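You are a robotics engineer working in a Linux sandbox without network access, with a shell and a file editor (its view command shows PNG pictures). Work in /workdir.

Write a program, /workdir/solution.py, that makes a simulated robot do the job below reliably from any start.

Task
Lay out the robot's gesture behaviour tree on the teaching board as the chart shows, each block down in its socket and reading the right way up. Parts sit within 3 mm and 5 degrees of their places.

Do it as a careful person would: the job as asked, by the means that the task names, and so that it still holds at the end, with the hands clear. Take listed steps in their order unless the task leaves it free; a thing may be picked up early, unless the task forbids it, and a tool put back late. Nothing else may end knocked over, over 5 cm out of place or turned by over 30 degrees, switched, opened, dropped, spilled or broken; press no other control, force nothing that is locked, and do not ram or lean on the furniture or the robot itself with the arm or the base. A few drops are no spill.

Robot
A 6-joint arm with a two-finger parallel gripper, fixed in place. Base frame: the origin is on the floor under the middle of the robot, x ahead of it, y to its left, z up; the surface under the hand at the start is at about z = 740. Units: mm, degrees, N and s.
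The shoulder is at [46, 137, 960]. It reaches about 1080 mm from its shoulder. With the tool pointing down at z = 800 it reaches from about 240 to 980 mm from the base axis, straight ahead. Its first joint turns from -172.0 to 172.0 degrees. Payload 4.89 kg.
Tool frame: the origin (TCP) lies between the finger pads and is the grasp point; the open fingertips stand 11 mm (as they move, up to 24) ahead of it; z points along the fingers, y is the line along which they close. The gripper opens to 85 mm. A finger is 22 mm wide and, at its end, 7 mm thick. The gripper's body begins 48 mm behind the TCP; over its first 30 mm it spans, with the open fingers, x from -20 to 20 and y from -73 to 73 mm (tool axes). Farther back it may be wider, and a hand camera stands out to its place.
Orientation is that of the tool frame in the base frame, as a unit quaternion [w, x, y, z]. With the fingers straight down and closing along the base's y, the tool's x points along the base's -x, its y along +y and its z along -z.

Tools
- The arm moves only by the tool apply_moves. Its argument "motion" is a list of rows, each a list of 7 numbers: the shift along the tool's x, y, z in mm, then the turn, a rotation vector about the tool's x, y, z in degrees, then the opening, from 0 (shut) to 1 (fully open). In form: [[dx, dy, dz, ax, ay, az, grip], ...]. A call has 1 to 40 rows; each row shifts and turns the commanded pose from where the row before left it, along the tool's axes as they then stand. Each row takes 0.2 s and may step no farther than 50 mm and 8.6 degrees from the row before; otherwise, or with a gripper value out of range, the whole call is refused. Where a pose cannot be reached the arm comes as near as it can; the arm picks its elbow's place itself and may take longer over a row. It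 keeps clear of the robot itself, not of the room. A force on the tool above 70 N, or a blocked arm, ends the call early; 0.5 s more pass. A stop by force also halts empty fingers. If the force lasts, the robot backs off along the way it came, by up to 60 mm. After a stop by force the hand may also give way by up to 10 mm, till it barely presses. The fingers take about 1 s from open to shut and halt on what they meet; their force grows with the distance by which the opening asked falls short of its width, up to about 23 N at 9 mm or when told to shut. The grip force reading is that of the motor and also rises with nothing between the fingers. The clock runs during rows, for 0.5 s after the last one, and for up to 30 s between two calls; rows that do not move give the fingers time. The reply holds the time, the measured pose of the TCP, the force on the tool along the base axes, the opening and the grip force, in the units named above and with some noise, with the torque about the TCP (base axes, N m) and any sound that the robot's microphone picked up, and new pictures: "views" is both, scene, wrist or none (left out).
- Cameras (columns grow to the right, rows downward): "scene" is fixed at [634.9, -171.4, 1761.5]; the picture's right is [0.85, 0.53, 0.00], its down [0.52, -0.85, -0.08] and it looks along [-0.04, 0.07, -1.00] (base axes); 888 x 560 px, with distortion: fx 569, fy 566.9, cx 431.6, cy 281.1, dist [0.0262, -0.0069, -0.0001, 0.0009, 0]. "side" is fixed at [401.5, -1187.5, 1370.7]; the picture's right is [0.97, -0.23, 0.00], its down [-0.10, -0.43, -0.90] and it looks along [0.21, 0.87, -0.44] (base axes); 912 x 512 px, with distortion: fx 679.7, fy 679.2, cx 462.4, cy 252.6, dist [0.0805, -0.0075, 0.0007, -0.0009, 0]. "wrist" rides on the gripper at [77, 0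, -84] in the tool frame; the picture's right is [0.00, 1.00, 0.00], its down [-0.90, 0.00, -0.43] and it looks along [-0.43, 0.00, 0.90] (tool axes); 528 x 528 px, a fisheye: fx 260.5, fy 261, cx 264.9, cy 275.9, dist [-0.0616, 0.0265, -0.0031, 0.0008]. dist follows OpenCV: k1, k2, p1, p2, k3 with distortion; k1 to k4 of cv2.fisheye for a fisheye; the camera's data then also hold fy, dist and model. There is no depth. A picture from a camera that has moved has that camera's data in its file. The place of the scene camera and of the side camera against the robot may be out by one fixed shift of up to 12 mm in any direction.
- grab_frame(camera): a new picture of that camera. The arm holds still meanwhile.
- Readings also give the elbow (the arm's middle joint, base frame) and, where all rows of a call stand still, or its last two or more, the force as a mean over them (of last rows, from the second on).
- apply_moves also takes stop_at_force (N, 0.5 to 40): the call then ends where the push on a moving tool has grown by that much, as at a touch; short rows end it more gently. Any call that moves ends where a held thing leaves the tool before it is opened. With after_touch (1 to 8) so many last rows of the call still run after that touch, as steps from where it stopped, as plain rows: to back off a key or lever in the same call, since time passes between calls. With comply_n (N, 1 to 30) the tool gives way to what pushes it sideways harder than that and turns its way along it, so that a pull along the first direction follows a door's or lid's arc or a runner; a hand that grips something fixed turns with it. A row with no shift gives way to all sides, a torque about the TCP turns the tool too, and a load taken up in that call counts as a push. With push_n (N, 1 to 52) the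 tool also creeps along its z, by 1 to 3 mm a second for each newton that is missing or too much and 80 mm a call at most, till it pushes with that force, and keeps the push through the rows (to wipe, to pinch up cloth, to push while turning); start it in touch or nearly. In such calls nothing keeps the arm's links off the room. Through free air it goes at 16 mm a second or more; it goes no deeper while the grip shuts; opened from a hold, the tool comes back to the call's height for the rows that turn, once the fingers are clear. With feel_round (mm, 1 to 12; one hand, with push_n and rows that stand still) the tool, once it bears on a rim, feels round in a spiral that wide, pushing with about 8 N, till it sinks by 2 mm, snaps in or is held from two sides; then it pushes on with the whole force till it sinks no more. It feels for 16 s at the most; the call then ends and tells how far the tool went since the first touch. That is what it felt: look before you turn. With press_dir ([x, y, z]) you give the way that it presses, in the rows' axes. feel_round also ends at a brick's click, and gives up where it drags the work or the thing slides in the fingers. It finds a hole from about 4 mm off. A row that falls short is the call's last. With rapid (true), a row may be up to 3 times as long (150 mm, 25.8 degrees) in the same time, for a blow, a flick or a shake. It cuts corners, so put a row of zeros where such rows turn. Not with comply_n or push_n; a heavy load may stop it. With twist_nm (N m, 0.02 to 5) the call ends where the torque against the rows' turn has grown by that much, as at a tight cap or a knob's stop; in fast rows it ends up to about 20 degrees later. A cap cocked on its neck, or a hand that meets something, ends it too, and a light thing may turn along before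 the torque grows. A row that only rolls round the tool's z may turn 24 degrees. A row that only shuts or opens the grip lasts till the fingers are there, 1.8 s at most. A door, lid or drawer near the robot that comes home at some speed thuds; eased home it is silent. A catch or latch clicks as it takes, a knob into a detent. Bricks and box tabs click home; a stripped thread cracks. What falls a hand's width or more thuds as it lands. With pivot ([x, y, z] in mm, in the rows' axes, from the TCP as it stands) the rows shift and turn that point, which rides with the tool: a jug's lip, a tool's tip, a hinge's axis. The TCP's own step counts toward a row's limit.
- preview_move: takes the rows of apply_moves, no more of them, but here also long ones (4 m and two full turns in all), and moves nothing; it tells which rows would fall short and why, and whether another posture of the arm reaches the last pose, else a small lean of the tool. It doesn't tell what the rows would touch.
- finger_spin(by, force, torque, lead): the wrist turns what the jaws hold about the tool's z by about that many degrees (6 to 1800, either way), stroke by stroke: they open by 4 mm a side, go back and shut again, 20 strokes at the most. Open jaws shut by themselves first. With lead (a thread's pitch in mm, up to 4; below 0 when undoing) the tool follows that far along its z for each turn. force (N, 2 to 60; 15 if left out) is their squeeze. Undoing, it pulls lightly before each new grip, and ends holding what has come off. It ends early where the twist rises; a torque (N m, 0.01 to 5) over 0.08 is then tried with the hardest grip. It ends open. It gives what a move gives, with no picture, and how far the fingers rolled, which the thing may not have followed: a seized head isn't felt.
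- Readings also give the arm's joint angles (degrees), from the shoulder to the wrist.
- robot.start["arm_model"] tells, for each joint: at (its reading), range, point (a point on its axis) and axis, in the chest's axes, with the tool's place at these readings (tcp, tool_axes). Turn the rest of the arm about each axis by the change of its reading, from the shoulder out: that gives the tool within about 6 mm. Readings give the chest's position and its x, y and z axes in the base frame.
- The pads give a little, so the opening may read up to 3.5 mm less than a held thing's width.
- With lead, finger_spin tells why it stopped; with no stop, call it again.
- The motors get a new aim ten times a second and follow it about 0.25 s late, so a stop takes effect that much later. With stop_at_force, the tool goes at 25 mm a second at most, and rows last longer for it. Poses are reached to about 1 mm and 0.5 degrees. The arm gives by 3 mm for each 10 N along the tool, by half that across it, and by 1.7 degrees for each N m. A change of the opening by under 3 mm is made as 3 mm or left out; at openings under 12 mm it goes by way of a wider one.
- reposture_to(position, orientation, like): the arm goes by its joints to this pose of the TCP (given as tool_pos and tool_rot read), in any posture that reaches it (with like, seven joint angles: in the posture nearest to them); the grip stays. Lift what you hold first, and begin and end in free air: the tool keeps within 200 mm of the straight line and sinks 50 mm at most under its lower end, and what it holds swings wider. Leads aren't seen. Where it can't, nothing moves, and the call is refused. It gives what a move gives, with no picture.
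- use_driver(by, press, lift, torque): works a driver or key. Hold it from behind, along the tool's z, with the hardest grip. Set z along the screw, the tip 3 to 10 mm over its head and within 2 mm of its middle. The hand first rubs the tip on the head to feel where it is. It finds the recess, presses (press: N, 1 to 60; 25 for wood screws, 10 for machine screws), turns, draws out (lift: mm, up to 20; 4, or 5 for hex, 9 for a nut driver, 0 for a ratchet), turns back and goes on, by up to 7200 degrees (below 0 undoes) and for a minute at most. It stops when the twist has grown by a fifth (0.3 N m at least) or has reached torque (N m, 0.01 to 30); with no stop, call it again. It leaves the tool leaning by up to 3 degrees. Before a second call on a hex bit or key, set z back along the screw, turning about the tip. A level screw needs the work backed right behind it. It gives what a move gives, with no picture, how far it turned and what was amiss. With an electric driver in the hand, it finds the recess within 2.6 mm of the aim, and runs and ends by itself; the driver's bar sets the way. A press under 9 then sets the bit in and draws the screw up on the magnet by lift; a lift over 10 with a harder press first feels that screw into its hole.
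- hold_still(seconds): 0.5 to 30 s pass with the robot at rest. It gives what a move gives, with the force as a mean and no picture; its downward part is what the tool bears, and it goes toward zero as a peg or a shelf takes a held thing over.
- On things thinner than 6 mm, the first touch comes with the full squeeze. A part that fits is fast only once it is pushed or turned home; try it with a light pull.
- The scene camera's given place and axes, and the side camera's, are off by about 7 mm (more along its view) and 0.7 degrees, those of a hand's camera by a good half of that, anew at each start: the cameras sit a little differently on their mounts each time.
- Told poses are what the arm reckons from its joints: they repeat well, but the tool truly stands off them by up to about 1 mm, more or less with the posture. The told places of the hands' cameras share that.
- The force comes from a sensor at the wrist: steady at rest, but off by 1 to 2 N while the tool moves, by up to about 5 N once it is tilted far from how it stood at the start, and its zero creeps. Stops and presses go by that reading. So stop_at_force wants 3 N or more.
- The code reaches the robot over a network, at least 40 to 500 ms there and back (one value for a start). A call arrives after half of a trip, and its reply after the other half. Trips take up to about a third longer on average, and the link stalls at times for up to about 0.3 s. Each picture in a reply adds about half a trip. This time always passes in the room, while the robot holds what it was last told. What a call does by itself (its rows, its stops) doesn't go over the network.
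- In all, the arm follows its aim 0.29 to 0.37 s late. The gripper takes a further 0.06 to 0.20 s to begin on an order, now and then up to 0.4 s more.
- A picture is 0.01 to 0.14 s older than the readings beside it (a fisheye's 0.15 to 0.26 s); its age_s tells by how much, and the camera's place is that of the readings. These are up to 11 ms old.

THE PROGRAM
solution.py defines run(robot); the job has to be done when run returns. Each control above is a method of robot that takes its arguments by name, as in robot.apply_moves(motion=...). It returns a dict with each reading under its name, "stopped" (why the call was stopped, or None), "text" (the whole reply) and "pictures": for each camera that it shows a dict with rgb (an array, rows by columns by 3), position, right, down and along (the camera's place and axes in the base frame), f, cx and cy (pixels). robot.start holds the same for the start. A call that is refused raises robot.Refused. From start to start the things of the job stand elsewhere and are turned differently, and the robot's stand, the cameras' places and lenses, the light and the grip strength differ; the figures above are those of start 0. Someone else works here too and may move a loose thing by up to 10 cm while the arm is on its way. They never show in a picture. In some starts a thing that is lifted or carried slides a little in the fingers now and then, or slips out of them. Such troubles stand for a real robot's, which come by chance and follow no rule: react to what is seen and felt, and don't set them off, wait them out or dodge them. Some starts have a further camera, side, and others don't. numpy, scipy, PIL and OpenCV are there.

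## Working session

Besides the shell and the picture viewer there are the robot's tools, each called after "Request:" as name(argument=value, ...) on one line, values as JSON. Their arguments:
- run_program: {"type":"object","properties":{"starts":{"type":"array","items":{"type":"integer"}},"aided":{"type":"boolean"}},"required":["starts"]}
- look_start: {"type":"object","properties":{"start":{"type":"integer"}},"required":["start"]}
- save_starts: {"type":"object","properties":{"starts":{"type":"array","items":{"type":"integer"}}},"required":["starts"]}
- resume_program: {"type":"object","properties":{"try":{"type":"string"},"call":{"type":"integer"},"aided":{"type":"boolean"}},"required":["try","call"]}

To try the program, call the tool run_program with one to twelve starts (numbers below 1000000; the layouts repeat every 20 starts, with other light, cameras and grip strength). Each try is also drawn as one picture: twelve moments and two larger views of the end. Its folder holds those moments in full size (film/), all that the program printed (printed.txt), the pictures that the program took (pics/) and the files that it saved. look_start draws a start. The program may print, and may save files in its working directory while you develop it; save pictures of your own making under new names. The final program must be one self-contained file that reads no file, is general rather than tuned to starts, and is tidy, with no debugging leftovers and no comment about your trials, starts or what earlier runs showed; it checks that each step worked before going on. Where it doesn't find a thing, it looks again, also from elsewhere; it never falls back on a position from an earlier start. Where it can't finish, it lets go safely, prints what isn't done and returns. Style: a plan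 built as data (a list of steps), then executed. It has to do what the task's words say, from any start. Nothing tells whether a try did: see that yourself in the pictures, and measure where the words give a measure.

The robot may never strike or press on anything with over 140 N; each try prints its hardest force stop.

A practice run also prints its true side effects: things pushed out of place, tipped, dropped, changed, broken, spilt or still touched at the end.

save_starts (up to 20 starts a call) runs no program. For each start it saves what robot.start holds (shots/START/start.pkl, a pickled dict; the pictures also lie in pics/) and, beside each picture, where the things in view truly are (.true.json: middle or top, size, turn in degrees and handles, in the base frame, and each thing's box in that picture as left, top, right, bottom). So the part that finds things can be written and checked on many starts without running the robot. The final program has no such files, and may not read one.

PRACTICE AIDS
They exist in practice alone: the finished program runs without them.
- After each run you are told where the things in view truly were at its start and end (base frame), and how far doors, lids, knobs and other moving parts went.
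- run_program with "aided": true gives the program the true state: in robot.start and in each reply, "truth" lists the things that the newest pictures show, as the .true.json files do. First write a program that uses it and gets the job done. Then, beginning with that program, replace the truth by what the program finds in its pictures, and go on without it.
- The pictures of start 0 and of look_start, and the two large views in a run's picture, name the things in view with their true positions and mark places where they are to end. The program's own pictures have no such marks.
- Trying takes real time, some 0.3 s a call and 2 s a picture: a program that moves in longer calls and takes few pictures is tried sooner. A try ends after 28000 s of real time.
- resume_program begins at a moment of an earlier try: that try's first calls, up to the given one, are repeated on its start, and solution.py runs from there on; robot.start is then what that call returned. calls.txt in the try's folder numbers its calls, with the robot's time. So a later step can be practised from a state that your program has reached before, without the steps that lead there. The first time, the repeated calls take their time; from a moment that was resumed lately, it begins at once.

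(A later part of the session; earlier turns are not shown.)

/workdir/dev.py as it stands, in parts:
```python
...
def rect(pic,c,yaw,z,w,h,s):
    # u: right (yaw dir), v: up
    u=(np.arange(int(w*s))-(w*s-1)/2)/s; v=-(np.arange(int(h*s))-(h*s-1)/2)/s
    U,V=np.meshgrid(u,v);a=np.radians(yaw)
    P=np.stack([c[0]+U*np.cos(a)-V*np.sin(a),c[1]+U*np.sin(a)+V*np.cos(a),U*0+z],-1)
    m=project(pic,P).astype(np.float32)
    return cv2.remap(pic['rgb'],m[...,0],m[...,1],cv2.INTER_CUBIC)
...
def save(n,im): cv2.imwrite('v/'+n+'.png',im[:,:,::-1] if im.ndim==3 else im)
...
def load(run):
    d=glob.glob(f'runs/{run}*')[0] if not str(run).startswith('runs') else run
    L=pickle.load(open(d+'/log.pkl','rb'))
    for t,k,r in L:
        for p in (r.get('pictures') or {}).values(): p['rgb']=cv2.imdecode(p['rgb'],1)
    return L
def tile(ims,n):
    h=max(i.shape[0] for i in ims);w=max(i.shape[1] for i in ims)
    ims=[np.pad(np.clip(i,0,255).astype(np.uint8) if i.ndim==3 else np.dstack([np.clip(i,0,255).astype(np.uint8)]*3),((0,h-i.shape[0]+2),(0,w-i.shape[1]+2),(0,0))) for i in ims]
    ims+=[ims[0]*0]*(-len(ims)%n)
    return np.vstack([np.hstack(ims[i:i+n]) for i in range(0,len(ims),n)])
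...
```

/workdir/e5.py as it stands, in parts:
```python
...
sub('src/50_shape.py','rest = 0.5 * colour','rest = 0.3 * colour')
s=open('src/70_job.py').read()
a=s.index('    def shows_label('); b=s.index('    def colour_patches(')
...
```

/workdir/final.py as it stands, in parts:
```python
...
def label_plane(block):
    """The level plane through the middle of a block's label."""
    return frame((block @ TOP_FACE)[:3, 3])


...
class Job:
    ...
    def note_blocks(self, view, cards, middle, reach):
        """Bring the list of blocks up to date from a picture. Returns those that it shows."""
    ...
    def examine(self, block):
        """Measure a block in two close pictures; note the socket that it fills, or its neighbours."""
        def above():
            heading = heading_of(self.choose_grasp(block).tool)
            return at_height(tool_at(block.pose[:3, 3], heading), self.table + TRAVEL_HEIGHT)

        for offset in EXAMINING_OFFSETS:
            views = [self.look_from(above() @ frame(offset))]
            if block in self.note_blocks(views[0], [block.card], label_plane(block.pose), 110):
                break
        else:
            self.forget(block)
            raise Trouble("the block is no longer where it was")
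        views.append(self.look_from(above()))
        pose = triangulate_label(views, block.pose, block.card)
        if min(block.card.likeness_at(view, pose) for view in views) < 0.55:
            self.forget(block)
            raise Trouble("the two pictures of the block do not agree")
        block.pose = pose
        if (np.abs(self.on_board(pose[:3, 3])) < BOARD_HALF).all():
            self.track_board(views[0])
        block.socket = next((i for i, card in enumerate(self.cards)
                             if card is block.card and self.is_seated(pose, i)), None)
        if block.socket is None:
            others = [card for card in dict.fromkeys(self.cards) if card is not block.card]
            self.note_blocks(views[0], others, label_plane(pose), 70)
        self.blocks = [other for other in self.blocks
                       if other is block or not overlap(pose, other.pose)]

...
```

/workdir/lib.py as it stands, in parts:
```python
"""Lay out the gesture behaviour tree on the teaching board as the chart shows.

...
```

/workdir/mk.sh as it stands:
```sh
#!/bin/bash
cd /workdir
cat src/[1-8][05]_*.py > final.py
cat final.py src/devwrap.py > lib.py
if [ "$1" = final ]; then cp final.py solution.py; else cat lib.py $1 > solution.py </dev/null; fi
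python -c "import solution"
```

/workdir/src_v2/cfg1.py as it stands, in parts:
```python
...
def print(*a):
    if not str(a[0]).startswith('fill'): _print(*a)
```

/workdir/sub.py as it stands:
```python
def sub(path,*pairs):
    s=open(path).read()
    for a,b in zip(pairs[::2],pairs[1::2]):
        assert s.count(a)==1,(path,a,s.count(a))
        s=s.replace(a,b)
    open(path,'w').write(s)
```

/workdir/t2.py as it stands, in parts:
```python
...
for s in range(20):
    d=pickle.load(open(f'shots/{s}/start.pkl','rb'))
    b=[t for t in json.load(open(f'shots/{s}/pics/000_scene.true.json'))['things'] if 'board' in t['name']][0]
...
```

```bash
cd /workdir && python - <<'E'
from sub import sub
sub('src/70_job.py','''            self.note_blocks(views[0], others, label_plane(pose), 70)
''','''            for view in reversed(views):
                self.note_blocks(view, others, label_plane(pose), 70)
''')
E
./mk.sh final; sed -n '/^# -* the job/,$p' final.py | sed -n 1,130p; grep -n "^# ---" -B3 final.py | head -80
```

```text
# ---------------------------------------------------------------- the job

def seat(index):
    """The frame, on the board, of a block that is down in a socket."""
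    return frame((*SOCKETS[index], BLOCK_HALF[2] - RIM_HEIGHT))


def gap_between(a, b):
    return float(np.linalg.norm(a[:2, 3] - b[:2, 3]))


def gap_in_view(view, a, b):
    """How far apart the labels of two blocks appear, whatever their heights."""
    first, second = ((block @ TOP_FACE)[:3, 3] - view.eye for block in (a, b))
    return float(np.linalg.norm(np.cross(first, unit(second))))


def label_plane(block):
    """The level plane through the middle of a block's label."""
    return frame((block @ TOP_FACE)[:3, 3])


def overlap(a, b):
    """Whether two frames lie too close to be those of two blocks."""
    return math.dist(a[:3, 3], b[:3, 3]) < 13


def underside(block):
    return carry(block, BLOCK_CORNERS)[:, 2].min()


def leans(block):
    """Whether a block rests on none of its faces."""
    return np.abs(block[2, :3]).max() < math.cos(math.radians(18))


@dataclass
class Grasp:
    """A way to take a block from above, shutting along one of its axes.

    `swept` holds points of the space that the fingers need on the way down and while they shut.
    """
    axis: int
    slack: float
    shift: float
    tool: np.ndarray
    opening: float
    swept: np.ndarray
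    awkwardness: float

    def resemblance(self, other):
        """From 0 for grasps along different axes to 3 for the same grasp."""
        if self.axis != other.axis:
            return 0
        return 1 + max(0, 1 - abs(self.shift - other.shift) / 12) * (1 + (self.slack == other.slack))


def grasps_on(block):
    """Yield the grasps of a block. The least awkward is upright, by the ends and in the middle."""
    for axis, side, slack, shift in itertools.product(range(3), (1, -1), GRASP_SLACKS, GRASP_SHIFTS):
        x, y, slope = block[:3, axis]
        heading = wrapped(math.degrees(math.atan2(y, x)) + 90 * side)
        tips = tool_at(block[:3, 3], heading) @ frame((side * shift, 0, 1))
        length, breadth, _ = np.abs(tips[:3, :3].T @ block[:3, :3]) @ BLOCK_HALF
        if abs(heading) > WRIST_RANGE or abs(slope) > 0.75 or abs(shift) > length + 2:
            continue
        across = np.linspace(-0.5, 0.5, 5) * FINGER_WIDTH
        outward = breadth + np.linspace(2, slack + FINGER_THICKNESS, 3)
        swept = carry(tips, list(itertools.product(across, [*outward, *-outward], (0, -7, -15, -23))))
        tool = tips @ frame((0, 0, -tips_ahead(2 * BLOCK_HALF[axis])))
        awkwardness = (0.3 * axis + 0.1 * (side < 0) + 3 * abs(slope)
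                       + 0.8 / slack + 0.15 * math.sqrt(abs(shift)))
        yield Grasp(axis, slack, shift, tool, 2 * (breadth + slack), swept, awkwardness)


def squared_in_fingers(tool, block, axis):
    """A block's frame in the tool's, once the fingers have shut on it along one of its axes."""
    grip = inverse(tool) @ block
    squaring = np.cross(grip[:3, axis], [0, np.sign(grip[1, axis]), 0])
    return frame(grip[:3, 3] * (1, 0, 1), turn(np.degrees(squaring)) @ grip[:3, :3])


@dataclass
class Hold:
    """A block in the fingers: its frame in the tool's, the width gripped, its label as gripped."""
    block: Block
    grip: np.ndarray
    width: float
    label: Label
    recognised: bool

    @property
    def centred(self):
        return abs(self.grip[0, 3]) < 4


class Job:
    """What is known of the table, and the steps that the plan is made of."""

    def __init__(self, robot):
        self.arm = Arm(robot)
        self.first_views = [View(robot.start, camera) for camera in ("wrist", "scene")]
        self.board = self.chart = self.hold = None
        self.cards, self.blocks, self.balked, self.sought_in_vain = [], [], [], []
        self.last_seen = {}

    # ------------------------------------------------------------ getting about

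    @property
    def table(self):
        return self.board[2, 3] - BOARD_HEIGHT

    def over_board(self, u, v, height, heading=0.0, pitch=0.0):
        return tool_at(carry(self.board, (u, v, height)), yaw_of(self.board) + 90 + heading, pitch)

    def on_board(self, point):
        return carry(inverse(self.board), point)[:2]

    def plane_at(self, spot, height):
        return at_height(self.board @ frame((*spot, 0)), self.table + height)

    def near_chart(self, tool):
        if self.chart is None:
            return False
        x, y, z = carry(inverse(self.chart) @ tool, HAND_CORNERS).T
        return ((np.abs(x) < SHEET_SIDE + 20) & (y < SHEET_TOP + 20) & (z < 10)).any()

    def route(self, goal):
        """The way to a pose: up, across and down, all of it clear of the chart."""
        here, goal = self.arm.pose, within_reach(goal)
89-    """A step did not work; the message says what was seen or felt."""
90-
91-
92:# ---------------------------------------------------------------- geometry
--
165-    return np.min([(np.abs(carry(inverse(pose), points)) - half).max(-1) for pose, half in boxes], 0)
166-
167-
168:# ---------------------------------------------------------------- pictures
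--
289-    return close / max(1, sum(e.sought for e in edges))
290-
291-
292:# ---------------------------------------------------------------- the board
--
368-    return step[:6], starts[0], share_fitting(edges, starts[0])
369-
370-
371:# ---------------------------------------------------------------- the chart
--
413-    return chart, share_fitting(edges, chart)
414-
415-
416:# ---------------------------------------------------------------- labels
--
580-    return blocks
581-
582-
583:# ---------------------------------------------------------------- blocks that show no label
--
692-    return frame(found[0][0], found[1][0]) if vote / area > -0.05 and shown / length > 0.65 else None
693-
694-
695:# ---------------------------------------------------------------- the arm
--
803-        self.apply(self.still(2), views)
804-
805-
806:# ---------------------------------------------------------------- the job
--
1308-        self.arm.move(*self.route(self.over_board(0, -100, 220)))
1309-
1310-
1311:# ---------------------------------------------------------------- the plan
```

```bash
cd /workdir && python - <<'E'
from dev import *
import json,glob,pickle
xs=[]
for d in sorted(glob.glob('shots/*'),key=lambda d:int(d.split('/')[1]))[:20]:
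    for f in glob.glob(d+'/**/*scene*.true.json',recursive=True)[:1]:
        T=json.load(open(f)); T=T['things'] if isinstance(T,dict) else T
        b=[t for t in T if t['name']=='teaching board']
        if b: xs.append((d,b[0]['centre'][:2],b[0]['yaw']))
print(xs)
ims=[]
for s in (0,5,14,17):
    S=pickle.load(open(f'shots/{s}/start.pkl','rb')); p=S['pictures']['scene']; p['rgb']=np.asarray(p['rgb'])
    im=rect(p,(600,-100),-90,740,1300,1000,0.5).copy()
    for x in range(200,1100,100):
        cv2.putText(im,str(x),(2,int(250-(x-600)*.5)),0,0.4,(255,0,0)); cv2.line(im,(0,int(250-(x-600)*.5)),(649,int(250-(x-600)*.5)),(255,0,0))
    ims.append(im)
save('a',tile(ims,2))
E
```

```text
[('shots/0', [657.0, -111.0], -93.0), ('shots/1', [665.0, -100.0], -91.0), ('shots/2', [650.0, -255.0], -87.0), ('shots/3', [652.0, -198.0], -87.0), ('shots/4', [583.0, -150.0], -91.0), ('shots/5', [587.0, -147.0], -88.0), ('shots/6', [615.0, -64.0], -94.0), ('shots/7', [658.0, -116.0], -92.0), ('shots/8', [615.0, -219.0], -85.0), ('shots/9', [657.0, -158.0], -95.0), ('shots/10', [622.0, 26.0], -89.0), ('shots/11', [686.0, -111.0], -90.0), ('shots/12', [624.0, -62.0], -87.0), ('shots/13', [622.0, -101.0], -91.0), ('shots/14', [595.0, -167.0], -87.0), ('shots/15', [656.0, -103.0], -86.0), ('shots/16', [647.0, -158.0], -91.0), ('shots/17', [544.0, -121.0], -93.0), ('shots/18', [580.0, -267.0], -89.0), ('shots/19', [601.0, -113.0], -88.0)]
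```

View /workdir/v/a.png

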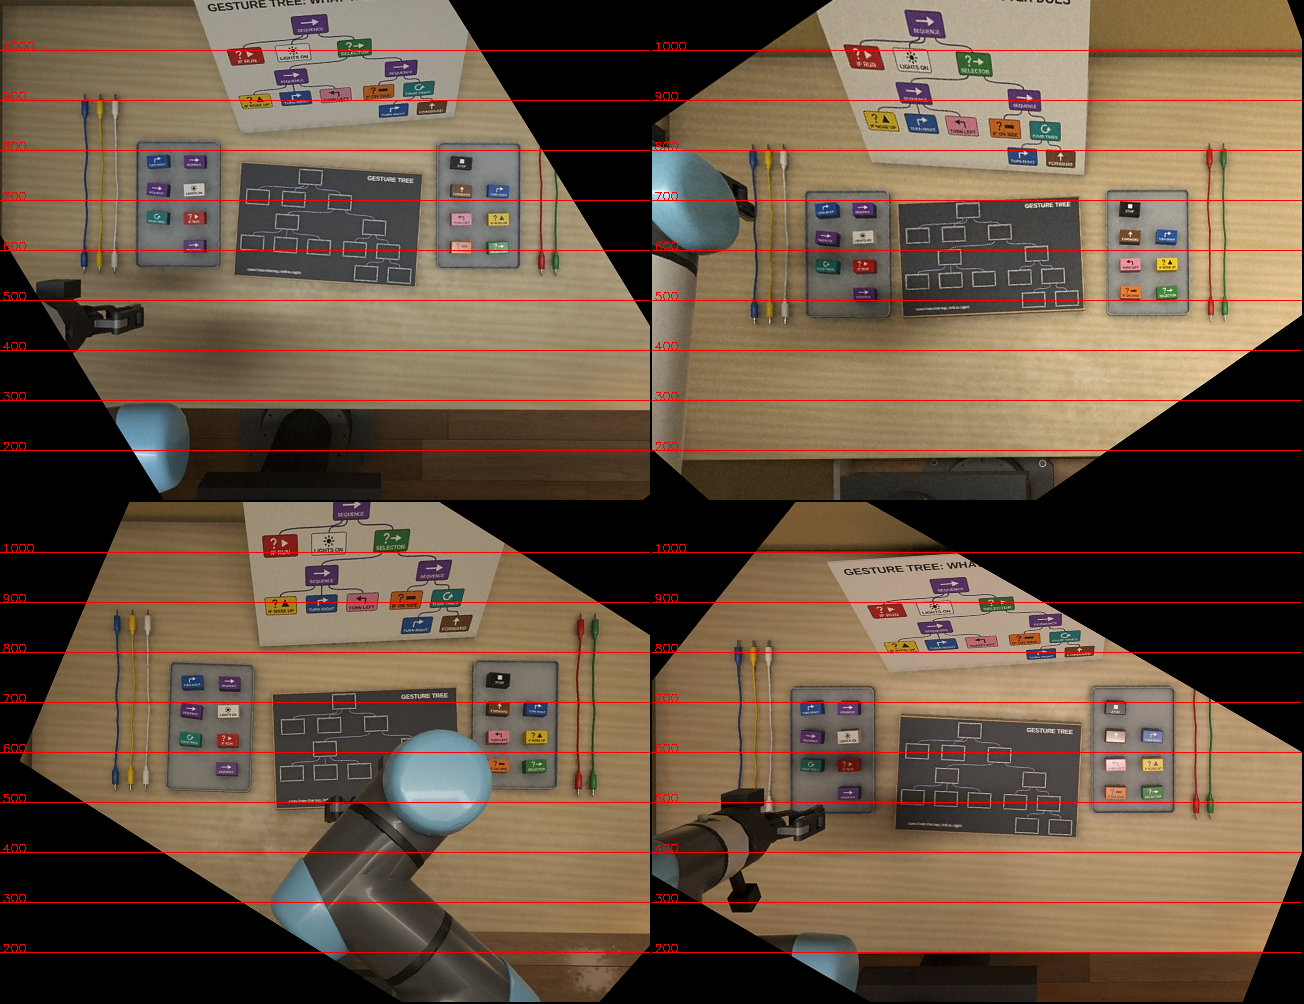

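```bash
cd /workdir && ./mk.sh final && cmp final.py solution.py && grep -n -E "open\(|pickle|truth|import " solution.py
```

```text
10:import itertools
11:import math
12:from dataclasses import dataclass
13:from typing import Callable
15:import cv2
16:import numpy as np
17:from scipy.ndimage import gaussian_filter
18:from scipy.optimize import least_squares
19:from scipy.spatial.transform import Rotation
```

Request:
run_program(starts=[100,101,102,103,104,105,106,107,108,109])

```text
start 100: the program ran to its end; ended at 451 s after 194 calls; force stops 0; side effects: none; picture: runs/014_start100/film.png
truly, at the start (base frame, mm): teaching board middle [657.0, -110.0, 749.0], turned -93.0 degrees; sequence block middle [613.0, 150.0, 753.0], turned -89.0 degrees; run condition block middle [668.0, 150.0, 753.0], turned -88.0 degrees; lights block middle [723.0, 150.0, 753.0], turned -87.0 degrees; selector block middle [613.0, -442.0, 753.0], turned -87.0 degrees; sequence block middle [723.0, 222.0, 753.0], turned -95.0 degrees; sequence block middle [778.0, 150.0, 753.0], turned -90.0 degrees; nose-up condition block middle [668.0, -442.0, 753.0], turned -89.0 degrees; clockwise block middle [723.0, -442.0, 753.0], turned -93.0 degrees; anticlockwise block middle [668.0, -370.0, 753.0], turned -89.0 degrees; side condition block middle [613.0, -370.0, 753.0], turned -92.0 degrees; repeat block middle [668.0, 222.0, 753.0], turned -94.0 degrees; clockwise block middle [778.0, 222.0, 753.0], turned -85.0 degrees; forward block middle [723.0, -370.0, 753.0], turned -93.0 degrees
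truly, at the end (base frame, mm): teaching board middle [657.0, -110.0, 749.0], turned -93.0 degrees; sequence block middle [749.0, -76.0, 763.0], turned -93.0 degrees; run condition block middle [710.0, 27.0, 763.0], turned -93.0 degrees; lights block middle [706.0, -43.0, 763.0], turned -94.0 degrees; selector block middle [701.0, -133.0, 763.0], turned -93.0 degrees; sequence block middle [651.0, -200.0, 763.0], turned -93.0 degrees; sequence block middle [661.0, -31.0, 763.0], turned -94.0 degrees; nose-up condition block middle [620.0, 37.0, 763.0], turned -93.0 degrees; clockwise block middle [617.0, -28.0, 763.0], turned -94.0 degrees; anticlockwise block middle [613.0, -92.0, 763.0], turned -93.0 degrees; side condition block middle [609.0, -162.0, 763.0], turned -94.0 degrees; repeat block middle [604.0, -227.0, 763.0], turned -94.0 degrees; clockwise block middle [562.0, -185.0, 763.0], turned -93.0 degrees; forward block middle [558.0, -249.0, 763.0], turned -93.0 degrees; node tray middle [695.0, 186.0, 746.0], turned -90.0 degrees; block tray middle [695.0, -406.0, 746.0], turned -90.0 degrees
All blocks are in their sockets.

start 101: the program ran to its end; ended at 497 s after 210 calls; force stops 0; side effects: none; picture: runs/014_start101/film.png
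truly, at the start (base frame, mm): teaching board middle [665.0, -100.0, 749.0], turned -91.0 degrees; sequence block middle [563.0, 150.0, 753.0], turned -89.0 degrees; run condition block middle [618.0, 150.0, 753.0], turned -88.0 degrees; lights block middle [673.0, 150.0, 753.0], turned -87.0 degrees; selector block middle [563.0, -442.0, 753.0], turned -87.0 degrees; sequence block middle [673.0, 222.0, 753.0], turned -95.0 degrees; sequence block middle [728.0, 150.0, 753.0], turned -90.0 degrees; nose-up condition block middle [618.0, -442.0, 753.0], turned -89.0 degrees; clockwise block middle [673.0, -442.0, 753.0], turned -93.0 degrees; anticlockwise block middle [618.0, -370.0, 753.0], turned -89.0 degrees; side condition block middle [563.0, -370.0, 753.0], turned -92.0 degrees; repeat block middle [618.0, 222.0, 753.0], turned -94.0 degrees; clockwise block middle [728.0, 222.0, 753.0], turned -85.0 degrees; forward block middle [673.0, -370.0, 753.0], turned -93.0 degrees; node tray middle [645.0, 186.0, 746.0], turned -90.0 degrees; white jack plug middle [532.0, 311.0, 746.0], turned -90.0 degrees
truly, at the end (base frame, mm): teaching board middle [665.0, -101.0, 749.0], turned -91.0 degrees; sequence block middle [755.0, -61.0, 763.0], turned -91.0 degrees; run condition block middle [712.0, 39.0, 763.0], turned -91.0 degrees; lights block middle [711.0, -31.0, 763.0], turned -90.0 degrees; selector block middle [710.0, -121.0, 763.0], turned -91.0 degrees; sequence block middle [665.0, -190.0, 763.0], turned -91.0 degrees; sequence block middle [666.0, -20.0, 763.0], turned -90.0 degrees; nose-up condition block middle [622.0, 45.0, 763.0], turned -90.0 degrees; clockwise block middle [574.0, -179.0, 763.0], turned -90.0 degrees; anticlockwise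 block middle [621.0, -85.0, 763.0], turned -91.0 degrees; side condition block middle [620.0, -155.0, 763.0], turned -91.0 degrees; repeat block middle [619.0, -220.0, 763.0], turned -90.0 degrees; clockwise block middle [621.0, -20.0, 763.0], turned -91.0 degrees; forward block middle [573.0, -245.0, 763.0], turned -91.0 degrees; tree chart middle [917.0, -80.0, 873.0], turned -87.0 degrees; node tray middle [645.0, 186.0, 746.0], turned -90.0 degrees
fill socket 1: stopped in row 11: the held thing left the tool; the commanded pose is now the measured one
All blocks are in their sockets.

start 102: the program ran to its end; ended at 467 s after 194 calls; force stops 0; side effects: none; picture: runs/014_start102/film.png
truly, at the start (base frame, mm): teaching board middle [650.0, -255.0, 749.0], turned -87.0 degrees; sequence block middle [563.0, 0.0, 753.0], turned -89.0 degrees; run condition block middle [618.0, 0.0, 753.0], turned -88.0 degrees; lights block middle [673.0, 0.0, 753.0], turned -87.0 degrees; selector block middle [563.0, -592.0, 753.0], turned -87.0 degrees; sequence block middle [673.0, 72.0, 753.0], turned -95.0 degrees; sequence block middle [728.0, 0.0, 753.0], turned -90.0 degrees; nose-up condition block middle [618.0, -592.0, 753.0], turned -89.0 degrees; clockwise block middle [673.0, -592.0, 753.0], turned -93.0 degrees; anticlockwise block middle [618.0, -520.0, 753.0], turned -89.0 degrees; side condition block middle [563.0, -520.0, 753.0], turned -92.0 degrees; repeat block middle [618.0, 72.0, 753.0], turned -94.0 degrees; clockwise block middle [728.0, 72.0, 753.0], turned -85.0 degrees; forward block middle [673.0, -520.0, 753.0], turned -93.0 degrees; red jack plug middle [532.0, -681.0, 746.0], turned -90.0 degrees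; green jack plug middle [532.0, -709.0, 746.0], turned -90.0 degrees
truly, at the end (base frame, mm): teaching board middle [649.0, -251.0, 749.0], turned -87.0 degrees; sequence block middle [645.0, -171.0, 763.0], turned -87.0 degrees; run condition block middle [687.0, -109.0, 763.0], turned -87.0 degrees; lights block middle [691.0, -179.0, 763.0], turned -87.0 degrees; selector block middle [694.0, -269.0, 763.0], turned -87.0 degrees; sequence block middle [653.0, -341.0, 763.0], turned -87.0 degrees; sequence block middle [737.0, -207.0, 763.0], turned -87.0 degrees; nose-up condition block middle [598.0, -108.0, 763.0], turned -88.0 degrees; clockwise block middle [562.0, -335.0, 763.0], turned -87.0 degrees; anticlockwise block middle [603.0, -238.0, 763.0], turned -87.0 degrees; side condition block middle [606.0, -308.0, 763.0], turned -87.0 degrees; repeat block middle [609.0, -373.0, 763.0], turned -88.0 degrees; clockwise block middle [600.0, -173.0, 763.0], turned -88.0 degrees; forward block middle [566.0, -400.0, 763.0], turned -87.0 degrees; tree chart middle [910.0, -262.0, 873.0], turned -93.0 degrees; node tray middle [645.0, 36.0, 746.0], turned -90.0 degrees
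All blocks are in their sockets.

start 103: the program ran to its end; ended at 571 s after 212 calls; force stops 0; side effects: none; picture: runs/014_start103/film.png
truly, at the start (base frame, mm): teaching board middle [652.0, -198.0, 749.0], turned -87.0 degrees; sequence block middle [563.0, 50.0, 753.0], turned -89.0 degrees; run condition block middle [618.0, 50.0, 753.0], turned -88.0 degrees; lights block middle [673.0, 50.0, 753.0], turned -87.0 degrees; selector block middle [563.0, -542.0, 753.0], turned -87.0 degrees; sequence block middle [673.0, 122.0, 753.0], turned -95.0 degrees; sequence block middle [728.0, 50.0, 753.0], turned -90.0 degrees; nose-up condition block middle [618.0, -542.0, 753.0], turned -89.0 degrees; clockwise block middle [673.0, -542.0, 753.0], turned -93.0 degrees; anticlockwise block middle [618.0, -470.0, 753.0], turned -89.0 degrees; side condition block middle [563.0, -470.0, 753.0], turned -92.0 degrees; repeat block middle [618.0, 122.0, 753.0], turned -94.0 degrees; clockwise block middle [728.0, 122.0, 753.0], turned -85.0 degrees; forward block middle [673.0, -470.0, 753.0], turned -93.0 degrees; white jack plug middle [532.0, 211.0, 746.0], turned -90.0 degrees; yellow jack plug middle [532.0, 241.0, 746.0], turned -90.0 degrees
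truly, at the end (base frame, mm): teaching board middle [648.0, -195.0, 749.0], turned -86.0 degrees; sequence block middle [642.0, -115.0, 763.0], turned -86.0 degrees; run condition block middle [683.0, -52.0, 763.0], turned -86.0 degrees; lights block middle [688.0, -122.0, 763.0], turned -86.0 degrees; selector block middle [694.0, -212.0, 763.0], turned -86.0 degrees; sequence block middle [654.0, -285.0, 763.0], turned -86.0 degrees; sequence block middle [735.0, -149.0, 763.0], turned -86.0 degrees; nose-up condition block middle [593.0, -53.0, 763.0], turned -86.0 degrees; clockwise block middle [563.0, -281.0, 763.0], turned -86.0 degrees; anticlockwise block middle [602.0, -183.0, 763.0], turned -86.0 degrees; side condition block middle [606.0, -253.0, 763.0], turned -86.0 degrees; repeat block middle [611.0, -318.0, 763.0], turned -86.0 degrees; clockwise block middle [598.0, -118.0, 763.0], turned -86.0 degrees; forward block middle [568.0, -346.0, 763.0], turned -86.0 degrees; node tray middle [645.0, 86.0, 746.0], turned -90.0 degrees; tree chart middle [918.0, -196.0, 873.0], turned -89.0 degrees
fill socket 1: the block is not down in this socket
All blocks are in their sockets.

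start 104: the program ran to its end; ended at 458 s after 191 calls; force stops 0; side effects: none; picture: runs/014_start104/film.png
truly, at the start (base frame, mm): teaching board middle [583.0, -150.0, 749.0], turned -91.0 degrees; sequence block middle [513.0, 100.0, 753.0], turned -89.0 degrees; run condition block middle [568.0, 100.0, 753.0], turned -88.0 degrees; lights block middle [623.0, 100.0, 753.0], turned -87.0 degrees; selector block middle [513.0, -490.0, 753.0], turned -87.0 degrees; sequence block middle [623.0, 172.0, 753.0], turned -95.0 degrees; sequence block middle [678.0, 100.0, 753.0], turned -90.0 degrees; nose-up condition block middle [568.0, -490.0, 753.0], turned -89.0 degrees; clockwise block middle [623.0, -490.0, 753.0], turned -94.0 degrees; anticlockwise block middle [569.0, -418.0, 753.0], turned -89.0 degrees; side condition block middle [514.0, -418.0, 753.0], turned -92.0 degrees; repeat block middle [568.0, 172.0, 753.0], turned -94.0 degrees; clockwise block middle [678.0, 172.0, 753.0], turned -86.0 degrees; forward block middle [624.0, -418.0, 753.0], turned -93.0 degrees; white jack plug middle [482.0, 261.0, 746.0], turned -90.0 degrees; yellow jack plug middle [482.0, 291.0, 746.0], turned -90.0 degrees
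truly, at the end (base frame, mm): teaching board middle [583.0, -150.0, 749.0], turned -91.0 degrees; sequence block middle [674.0, -111.0, 763.0], turned -91.0 degrees; run condition block middle [631.0, -11.0, 763.0], turned -91.0 degrees; lights block middle [629.0, -80.0, 763.0], turned -91.0 degrees; selector block middle [628.0, -170.0, 763.0], turned -91.0 degrees; sequence block middle [582.0, -239.0, 763.0], turned -91.0 degrees; sequence block middle [585.0, -69.0, 763.0], turned -91.0 degrees; nose-up condition block middle [541.0, -4.0, 763.0], turned -91.0 degrees; clockwise block middle [492.0, -228.0, 763.0], turned -91.0 degrees; anticlockwise block middle [539.0, -134.0, 763.0], turned -91.0 degrees; side condition block middle [537.0, -204.0, 763.0], turned -91.0 degrees; repeat block middle [536.0, -269.0, 763.0], turned -91.0 degrees; clockwise block middle [540.0, -69.0, 763.0], turned -91.0 degrees; forward block middle [490.0, -293.0, 763.0], turned -91.0 degrees; tree chart middle [837.0, -147.0, 873.0], turned -91.0 degrees; node tray middle [595.0, 136.0, 746.0], turned -90.0 degrees
All blocks are in their sockets.

start 105: the program ran to its end; ended at 615 s after 246 calls; force stops 0; side effects: none; picture: runs/014_start105/film.png
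truly, at the start (base frame, mm): teaching board middle [587.0, -147.0, 749.0], turned -88.0 degrees; sequence block middle [513.0, 100.0, 753.0], turned -89.0 degrees; run condition block middle [568.0, 100.0, 753.0], turned -88.0 degrees; lights block middle [623.0, 100.0, 753.0], turned -87.0 degrees; selector block middle [513.0, -492.0, 753.0], turned -87.0 degrees; sequence block middle [623.0, 172.0, 753.0], turned -95.0 degrees; sequence block middle [678.0, 100.0, 753.0], turned -90.0 degrees; nose-up condition block middle [568.0, -492.0, 753.0], turned -89.0 degrees; clockwise block middle [623.0, -492.0, 753.0], turned -94.0 degrees; anticlockwise block middle [568.0, -420.0, 753.0], turned -89.0 degrees; side condition block middle [513.0, -420.0, 753.0], turned -92.0 degrees; repeat block middle [568.0, 172.0, 753.0], turned -94.0 degrees; clockwise block middle [678.0, 172.0, 753.0], turned -86.0 degrees; forward block middle [623.0, -420.0, 753.0], turned -93.0 degrees; blue jack plug middle [482.0, 321.0, 746.0], turned -90.0 degrees; yellow jack plug middle [482.0, 291.0, 746.0], turned -90.0 degrees
truly, at the end (base frame, mm): teaching board middle [587.0, -147.0, 749.0], turned -88.0 degrees; sequence block middle [584.0, -67.0, 763.0], turned -88.0 degrees; run condition block middle [626.0, -5.0, 763.0], turned -88.0 degrees; lights block middle [630.0, -75.0, 763.0], turned -88.0 degrees; selector block middle [633.0, -165.0, 763.0], turned -87.0 degrees; sequence block middle [590.0, -236.0, 763.0], turned -88.0 degrees; sequence block middle [676.0, -103.0, 763.0], turned -88.0 degrees; nose-up condition block middle [537.0, -4.0, 763.0], turned -88.0 degrees; clockwise block middle [500.0, -230.0, 763.0], turned -88.0 degrees; anticlockwise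 block middle [541.0, -134.0, 763.0], turned -88.0 degrees; side condition block middle [544.0, -203.0, 763.0], turned -88.0 degrees; repeat block middle [546.0, -268.0, 763.0], turned -88.0 degrees; clockwise block middle [539.0, -68.0, 763.0], turned -88.0 degrees; forward block middle [503.0, -295.0, 763.0], turned -88.0 degrees; node tray middle [595.0, 136.0, 746.0], turned -90.0 degrees; tree chart middle [860.0, -127.0, 873.0], turned -94.0 degrees
fill socket 5: stopped in row 8: the held thing left the tool; the commanded pose is now the measured one
fill socket 5: the block has to be set down and gripped anew
fill socket 9: the fingers shut to 0 mm, not 40
fill socket 9: the block has to be set down and gripped anew
All blocks are in their sockets.

start 106: the program ran to its end; ended at 479 s after 199 calls; force stops 0; side effects: none; picture: runs/014_start106/film.png
truly, at the start (base frame, mm): teaching board middle [615.0, -64.0, 749.0], turned -94.0 degrees; sequence block middle [563.0, 200.0, 753.0], turned -89.0 degrees; run condition block middle [618.0, 200.0, 753.0], turned -88.0 degrees; lights block middle [673.0, 200.0, 753.0], turned -87.0 degrees; selector block middle [563.0, -392.0, 753.0], turned -87.0 degrees; sequence block middle [673.0, 272.0, 753.0], turned -95.0 degrees; sequence block middle [728.0, 200.0, 753.0], turned -90.0 degrees; nose-up condition block middle [618.0, -392.0, 753.0], turned -89.0 degrees; clockwise block middle [673.0, -392.0, 753.0], turned -93.0 degrees; anticlockwise block middle [618.0, -320.0, 753.0], turned -89.0 degrees; side condition block middle [563.0, -320.0, 753.0], turned -92.0 degrees; repeat block middle [618.0, 272.0, 753.0], turned -94.0 degrees; clockwise block middle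 [728.0, 272.0, 753.0], turned -85.0 degrees; forward block middle [673.0, -320.0, 753.0], turned -93.0 degrees; node tray middle [645.0, 236.0, 746.0], turned -90.0 degrees; white jack plug middle [532.0, 361.0, 746.0], turned -90.0 degrees
truly, at the end (base frame, mm): teaching board middle [614.0, -65.0, 749.0], turned -94.0 degrees; sequence block middle [707.0, -31.0, 763.0], turned -94.0 degrees; run condition block middle [669.0, 72.0, 763.0], turned -94.0 degrees; lights block middle [665.0, 2.0, 763.0], turned -94.0 degrees; selector block middle [658.0, -88.0, 763.0], turned -94.0 degrees; sequence block middle [608.0, -155.0, 763.0], turned -94.0 degrees; sequence block middle [620.0, 15.0, 763.0], turned -94.0 degrees; nose-up condition block middle [580.0, 83.0, 763.0], turned -94.0 degrees; clockwise block middle [575.0, 18.0, 763.0], turned -94.0 degrees; anticlockwise block middle [571.0, -47.0, 763.0], turned -94.0 degrees; side condition block middle [566.0, -117.0, 763.0], turned -94.0 degrees; repeat block middle [562.0, -182.0, 763.0], turned -94.0 degrees; clockwise block middle [519.0, -138.0, 763.0], turned -94.0 degrees; forward block middle [515.0, -204.0, 763.0], turned -94.0 degrees; node tray middle [645.0, 236.0, 746.0], turned -90.0 degrees; block tray middle [645.0, -356.0, 746.0], turned -90.0 degrees
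All blocks are in their sockets.

start 107: the program ran to its end; ended at 525 s after 191 calls; force stops 0; side effects: none; picture: runs/014_start107/film.png
truly, at the start (base frame, mm): teaching board middle [658.0, -116.0, 749.0], turned -92.0 degrees; sequence block middle [551.0, 150.0, 753.0], turned -89.0 degrees; run condition block middle [606.0, 150.0, 753.0], turned -88.0 degrees; lights block middle [661.0, 150.0, 753.0], turned -87.0 degrees; selector block middle [563.0, -442.0, 753.0], turned -87.0 degrees; sequence block middle [661.0, 222.0, 753.0], turned -95.0 degrees; sequence block middle [716.0, 150.0, 753.0], turned -90.0 degrees; nose-up condition block middle [618.0, -442.0, 753.0], turned -89.0 degrees; clockwise block middle [673.0, -442.0, 753.0], turned -93.0 degrees; anticlockwise block middle [618.0, -370.0, 753.0], turned -89.0 degrees; side condition block middle [563.0, -370.0, 753.0], turned -92.0 degrees; repeat block middle [606.0, 222.0, 753.0], turned -94.0 degrees; clockwise block middle [716.0, 222.0, 753.0], turned -86.0 degrees; forward block middle [673.0, -370.0, 753.0], turned -93.0 degrees; node tray middle [633.0, 186.0, 746.0], turned -90.0 degrees; tree chart middle [906.0, -112.0, 873.0], turned -90.0 degrees
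truly, at the end (base frame, mm): teaching board middle [658.0, -116.0, 749.0], turned -92.0 degrees; sequence block middle [750.0, -80.0, 763.0], turned -92.0 degrees; run condition block middle [709.0, 22.0, 763.0], turned -92.0 degrees; lights block middle [706.0, -48.0, 763.0], turned -92.0 degrees; selector block middle [702.0, -137.0, 763.0], turned -93.0 degrees; sequence block middle [654.0, -206.0, 763.0], turned -92.0 degrees; sequence block middle [662.0, -36.0, 763.0], turned -92.0 degrees; nose-up condition block middle [620.0, 31.0, 763.0], turned -92.0 degrees; clockwise block middle [616.0, -34.0, 763.0], turned -92.0 degrees; anticlockwise block middle [614.0, -99.0, 763.0], turned -92.0 degrees; side condition block middle [611.0, -168.0, 763.0], turned -92.0 degrees; repeat block middle [608.0, -234.0, 763.0], turned -92.0 degrees; clockwise block middle [565.0, -192.0, 763.0], turned -93.0 degrees; forward block middle [562.0, -256.0, 763.0], turned -93.0 degrees; tree chart middle [906.0, -112.0, 873.0], turned -90.0 degrees; stop block middle [728.0, -370.0, 753.0], turned -94.0 degrees
All blocks are in their sockets.

start 108: the program ran to its end; ended at 541 s after 218 calls; force stops 0; side effects: none; picture: runs/014_start108/film.png
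truly, at the start (base frame, mm): teaching board middle [615.0, -219.0, 749.0], turned -85.0 degrees; sequence block middle [565.0, 47.0, 753.0], turned -87.0 degrees; run condition block middle [620.0, 50.0, 753.0], turned -86.0 degrees; lights block middle [675.0, 52.0, 753.0], turned -85.0 degrees; selector block middle [563.0, -542.0, 753.0], turned -87.0 degrees; sequence block middle [672.0, 124.0, 753.0], turned -93.0 degrees; sequence block middle [730.0, 54.0, 753.0], turned -87.0 degrees; nose-up condition block middle [618.0, -542.0, 753.0], turned -89.0 degrees; clockwise block middle [673.0, -542.0, 753.0], turned -93.0 degrees; anticlockwise block middle [618.0, -470.0, 753.0], turned -89.0 degrees; side condition block middle [563.0, -470.0, 753.0], turned -92.0 degrees; repeat block middle [617.0, 121.0, 753.0], turned -91.0 degrees; clockwise block middle [727.0, 126.0, 753.0], turned -83.0 degrees; forward block middle [673.0, -470.0, 753.0], turned -93.0 degrees; white jack plug middle [532.0, 211.0, 746.0], turned -90.0 degrees; node tray middle [645.0, 87.0, 746.0], turned -88.0 degrees
truly, at the end (base frame, mm): teaching board middle [613.0, -219.0, 749.0], turned -85.0 degrees; sequence block middle [607.0, -139.0, 763.0], turned -85.0 degrees; run condition block middle [648.0, -76.0, 763.0], turned -86.0 degrees; lights block middle [653.0, -146.0, 763.0], turned -85.0 degrees; selector block middle [660.0, -236.0, 763.0], turned -85.0 degrees; sequence block middle [621.0, -309.0, 763.0], turned -85.0 degrees; sequence block middle [700.0, -172.0, 763.0], turned -86.0 degrees; nose-up condition block middle [557.0, -78.0, 763.0], turned -86.0 degrees; clockwise block middle [562.0, -143.0, 763.0], turned -85.0 degrees; anticlockwise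 block middle [567.0, -208.0, 763.0], turned -86.0 degrees; side condition block middle [573.0, -277.0, 763.0], turned -85.0 degrees; repeat block middle [578.0, -342.0, 763.0], turned -85.0 degrees; clockwise block middle [530.0, -307.0, 763.0], turned -86.0 degrees; forward block middle [536.0, -371.0, 763.0], turned -86.0 degrees; block tray middle [645.0, -506.0, 746.0], turned -90.0 degrees; stop block middle [728.0, -470.0, 753.0], turned -94.0 degrees
fill socket 7: the fingers shut to 0 mm, not 40
fill socket 7: the block has to be set down and gripped anew
All blocks are in their sockets.

start 109: the program ran to its end; ended at 486 s after 191 calls; force stops 0; side effects: none; picture: runs/014_start109/film.png
truly, at the start (base frame, mm): teaching board middle [657.0, -158.0, 749.0], turned -95.0 degrees; sequence block middle [613.0, 100.0, 753.0], turned -89.0 degrees; run condition block middle [668.0, 100.0, 753.0], turned -88.0 degrees; lights block middle [723.0, 100.0, 753.0], turned -87.0 degrees; selector block middle [624.0, -492.0, 753.0], turned -85.0 degrees; sequence block middle [723.0, 172.0, 753.0], turned -95.0 degrees; sequence block middle [778.0, 100.0, 753.0], turned -90.0 degrees; nose-up condition block middle [679.0, -490.0, 753.0], turned -87.0 degrees; clockwise block middle [734.0, -489.0, 753.0], turned -92.0 degrees; anticlockwise block middle [677.0, -418.0, 753.0], turned -87.0 degrees; side condition block middle [622.0, -420.0, 753.0], turned -90.0 degrees; repeat block middle [668.0, 172.0, 753.0], turned -94.0 degrees; clockwise block middle [778.0, 172.0, 753.0], turned -86.0 degrees; forward block middle [732.0, -417.0, 753.0], turned -92.0 degrees; white jack plug middle [582.0, 261.0, 746.0], turned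 -90.0 degrees; yellow jack plug middle [582.0, 291.0, 746.0], turned -90.0 degrees
truly, at the end (base frame, mm): teaching board middle [657.0, -158.0, 749.0], turned -95.0 degrees; sequence block middle [750.0, -127.0, 763.0], turned -95.0 degrees; run condition block middle [716.0, -23.0, 763.0], turned -95.0 degrees; lights block middle [708.0, -93.0, 763.0], turned -95.0 degrees; selector block middle [700.0, -183.0, 763.0], turned -95.0 degrees; sequence block middle [649.0, -248.0, 763.0], turned -96.0 degrees; sequence block middle [665.0, -78.0, 763.0], turned -96.0 degrees; nose-up condition block middle [627.0, -10.0, 763.0], turned -95.0 degrees; clockwise block middle [620.0, -75.0, 763.0], turned -95.0 degrees; anticlockwise block middle [614.0, -139.0, 763.0], turned -95.0 degrees; side condition block middle [607.0, -209.0, 763.0], turned -95.0 degrees; repeat block middle [601.0, -273.0, 763.0], turned -95.0 degrees; clockwise block middle [560.0, -229.0, 763.0], turned -95.0 degrees; forward block middle [554.0, -295.0, 763.0], turned -96.0 degrees; node tray middle [695.0, 136.0, 746.0], turned -90.0 degrees; block tray middle [705.0, -453.0, 746.0], turned -88.0 degrees
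All blocks are in their sockets.
```

```bash
cd /workdir; ls runs/014_start103 runs/014_start103/film; ls runs/014_start103/pics | head -5; ls runs/014_start103/pics | wc -l; head -c 600 runs/014_start103/printed.txt; sed -n 14,48p runs/014_start103/calls.txt | cut -c1-200
```

```text
runs/014_start103:
calls.txt
film
film.png
pics
printed.txt
solution.py

runs/014_start103/film:
00_0s.png
01_27s.png
02_54s.png
03_80s.png
04_121s.png
05_153s.png
06_193s.png
07_240s.png
08_298s.png
09_372s.png
10_464s.png
11_571s.png
000_scene.json
000_scene.png
000_side.json
000_side.png
000_wrist.json
206
fill socket 1: the block is not down in this socket
All blocks are in their sockets.
14 46.5 s apply_moves
15 54.2 s apply_moves
16 61.3 s apply_moves
17 64.2 s apply_moves
18 67.4 s apply_moves
19 71.0 s apply_moves
20 73.4 s apply_moves
21 75.3 s apply_moves
22 78.1 s apply_moves
23 80.1 s apply_moves
24 82.0 s apply_moves
25 84.1 s apply_moves
26 100.1 s apply_moves
27 102.7 s apply_moves
28 104.4 s apply_moves
29 106.6 s apply_moves
30 109.6 s apply_moves
31 112.1 s apply_moves
32 114.3 s apply_moves
33 117.4 s apply_moves
34 120.6 s apply_moves
35 123.4 s apply_moves
36 126.8 s apply_moves
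37 130.4 s apply_moves
38 132.8 s apply_moves
39 134.9 s apply_moves
40 137.5 s apply_moves
41 139.4 s apply_moves
42 141.6 s apply_moves
43 143.3 s apply_moves
44 145.0 s apply_moves
45 147.4 s apply_moves
46 150.4 s apply_moves
47 153.2 s apply_moves
48 156.1 s apply_moves
```

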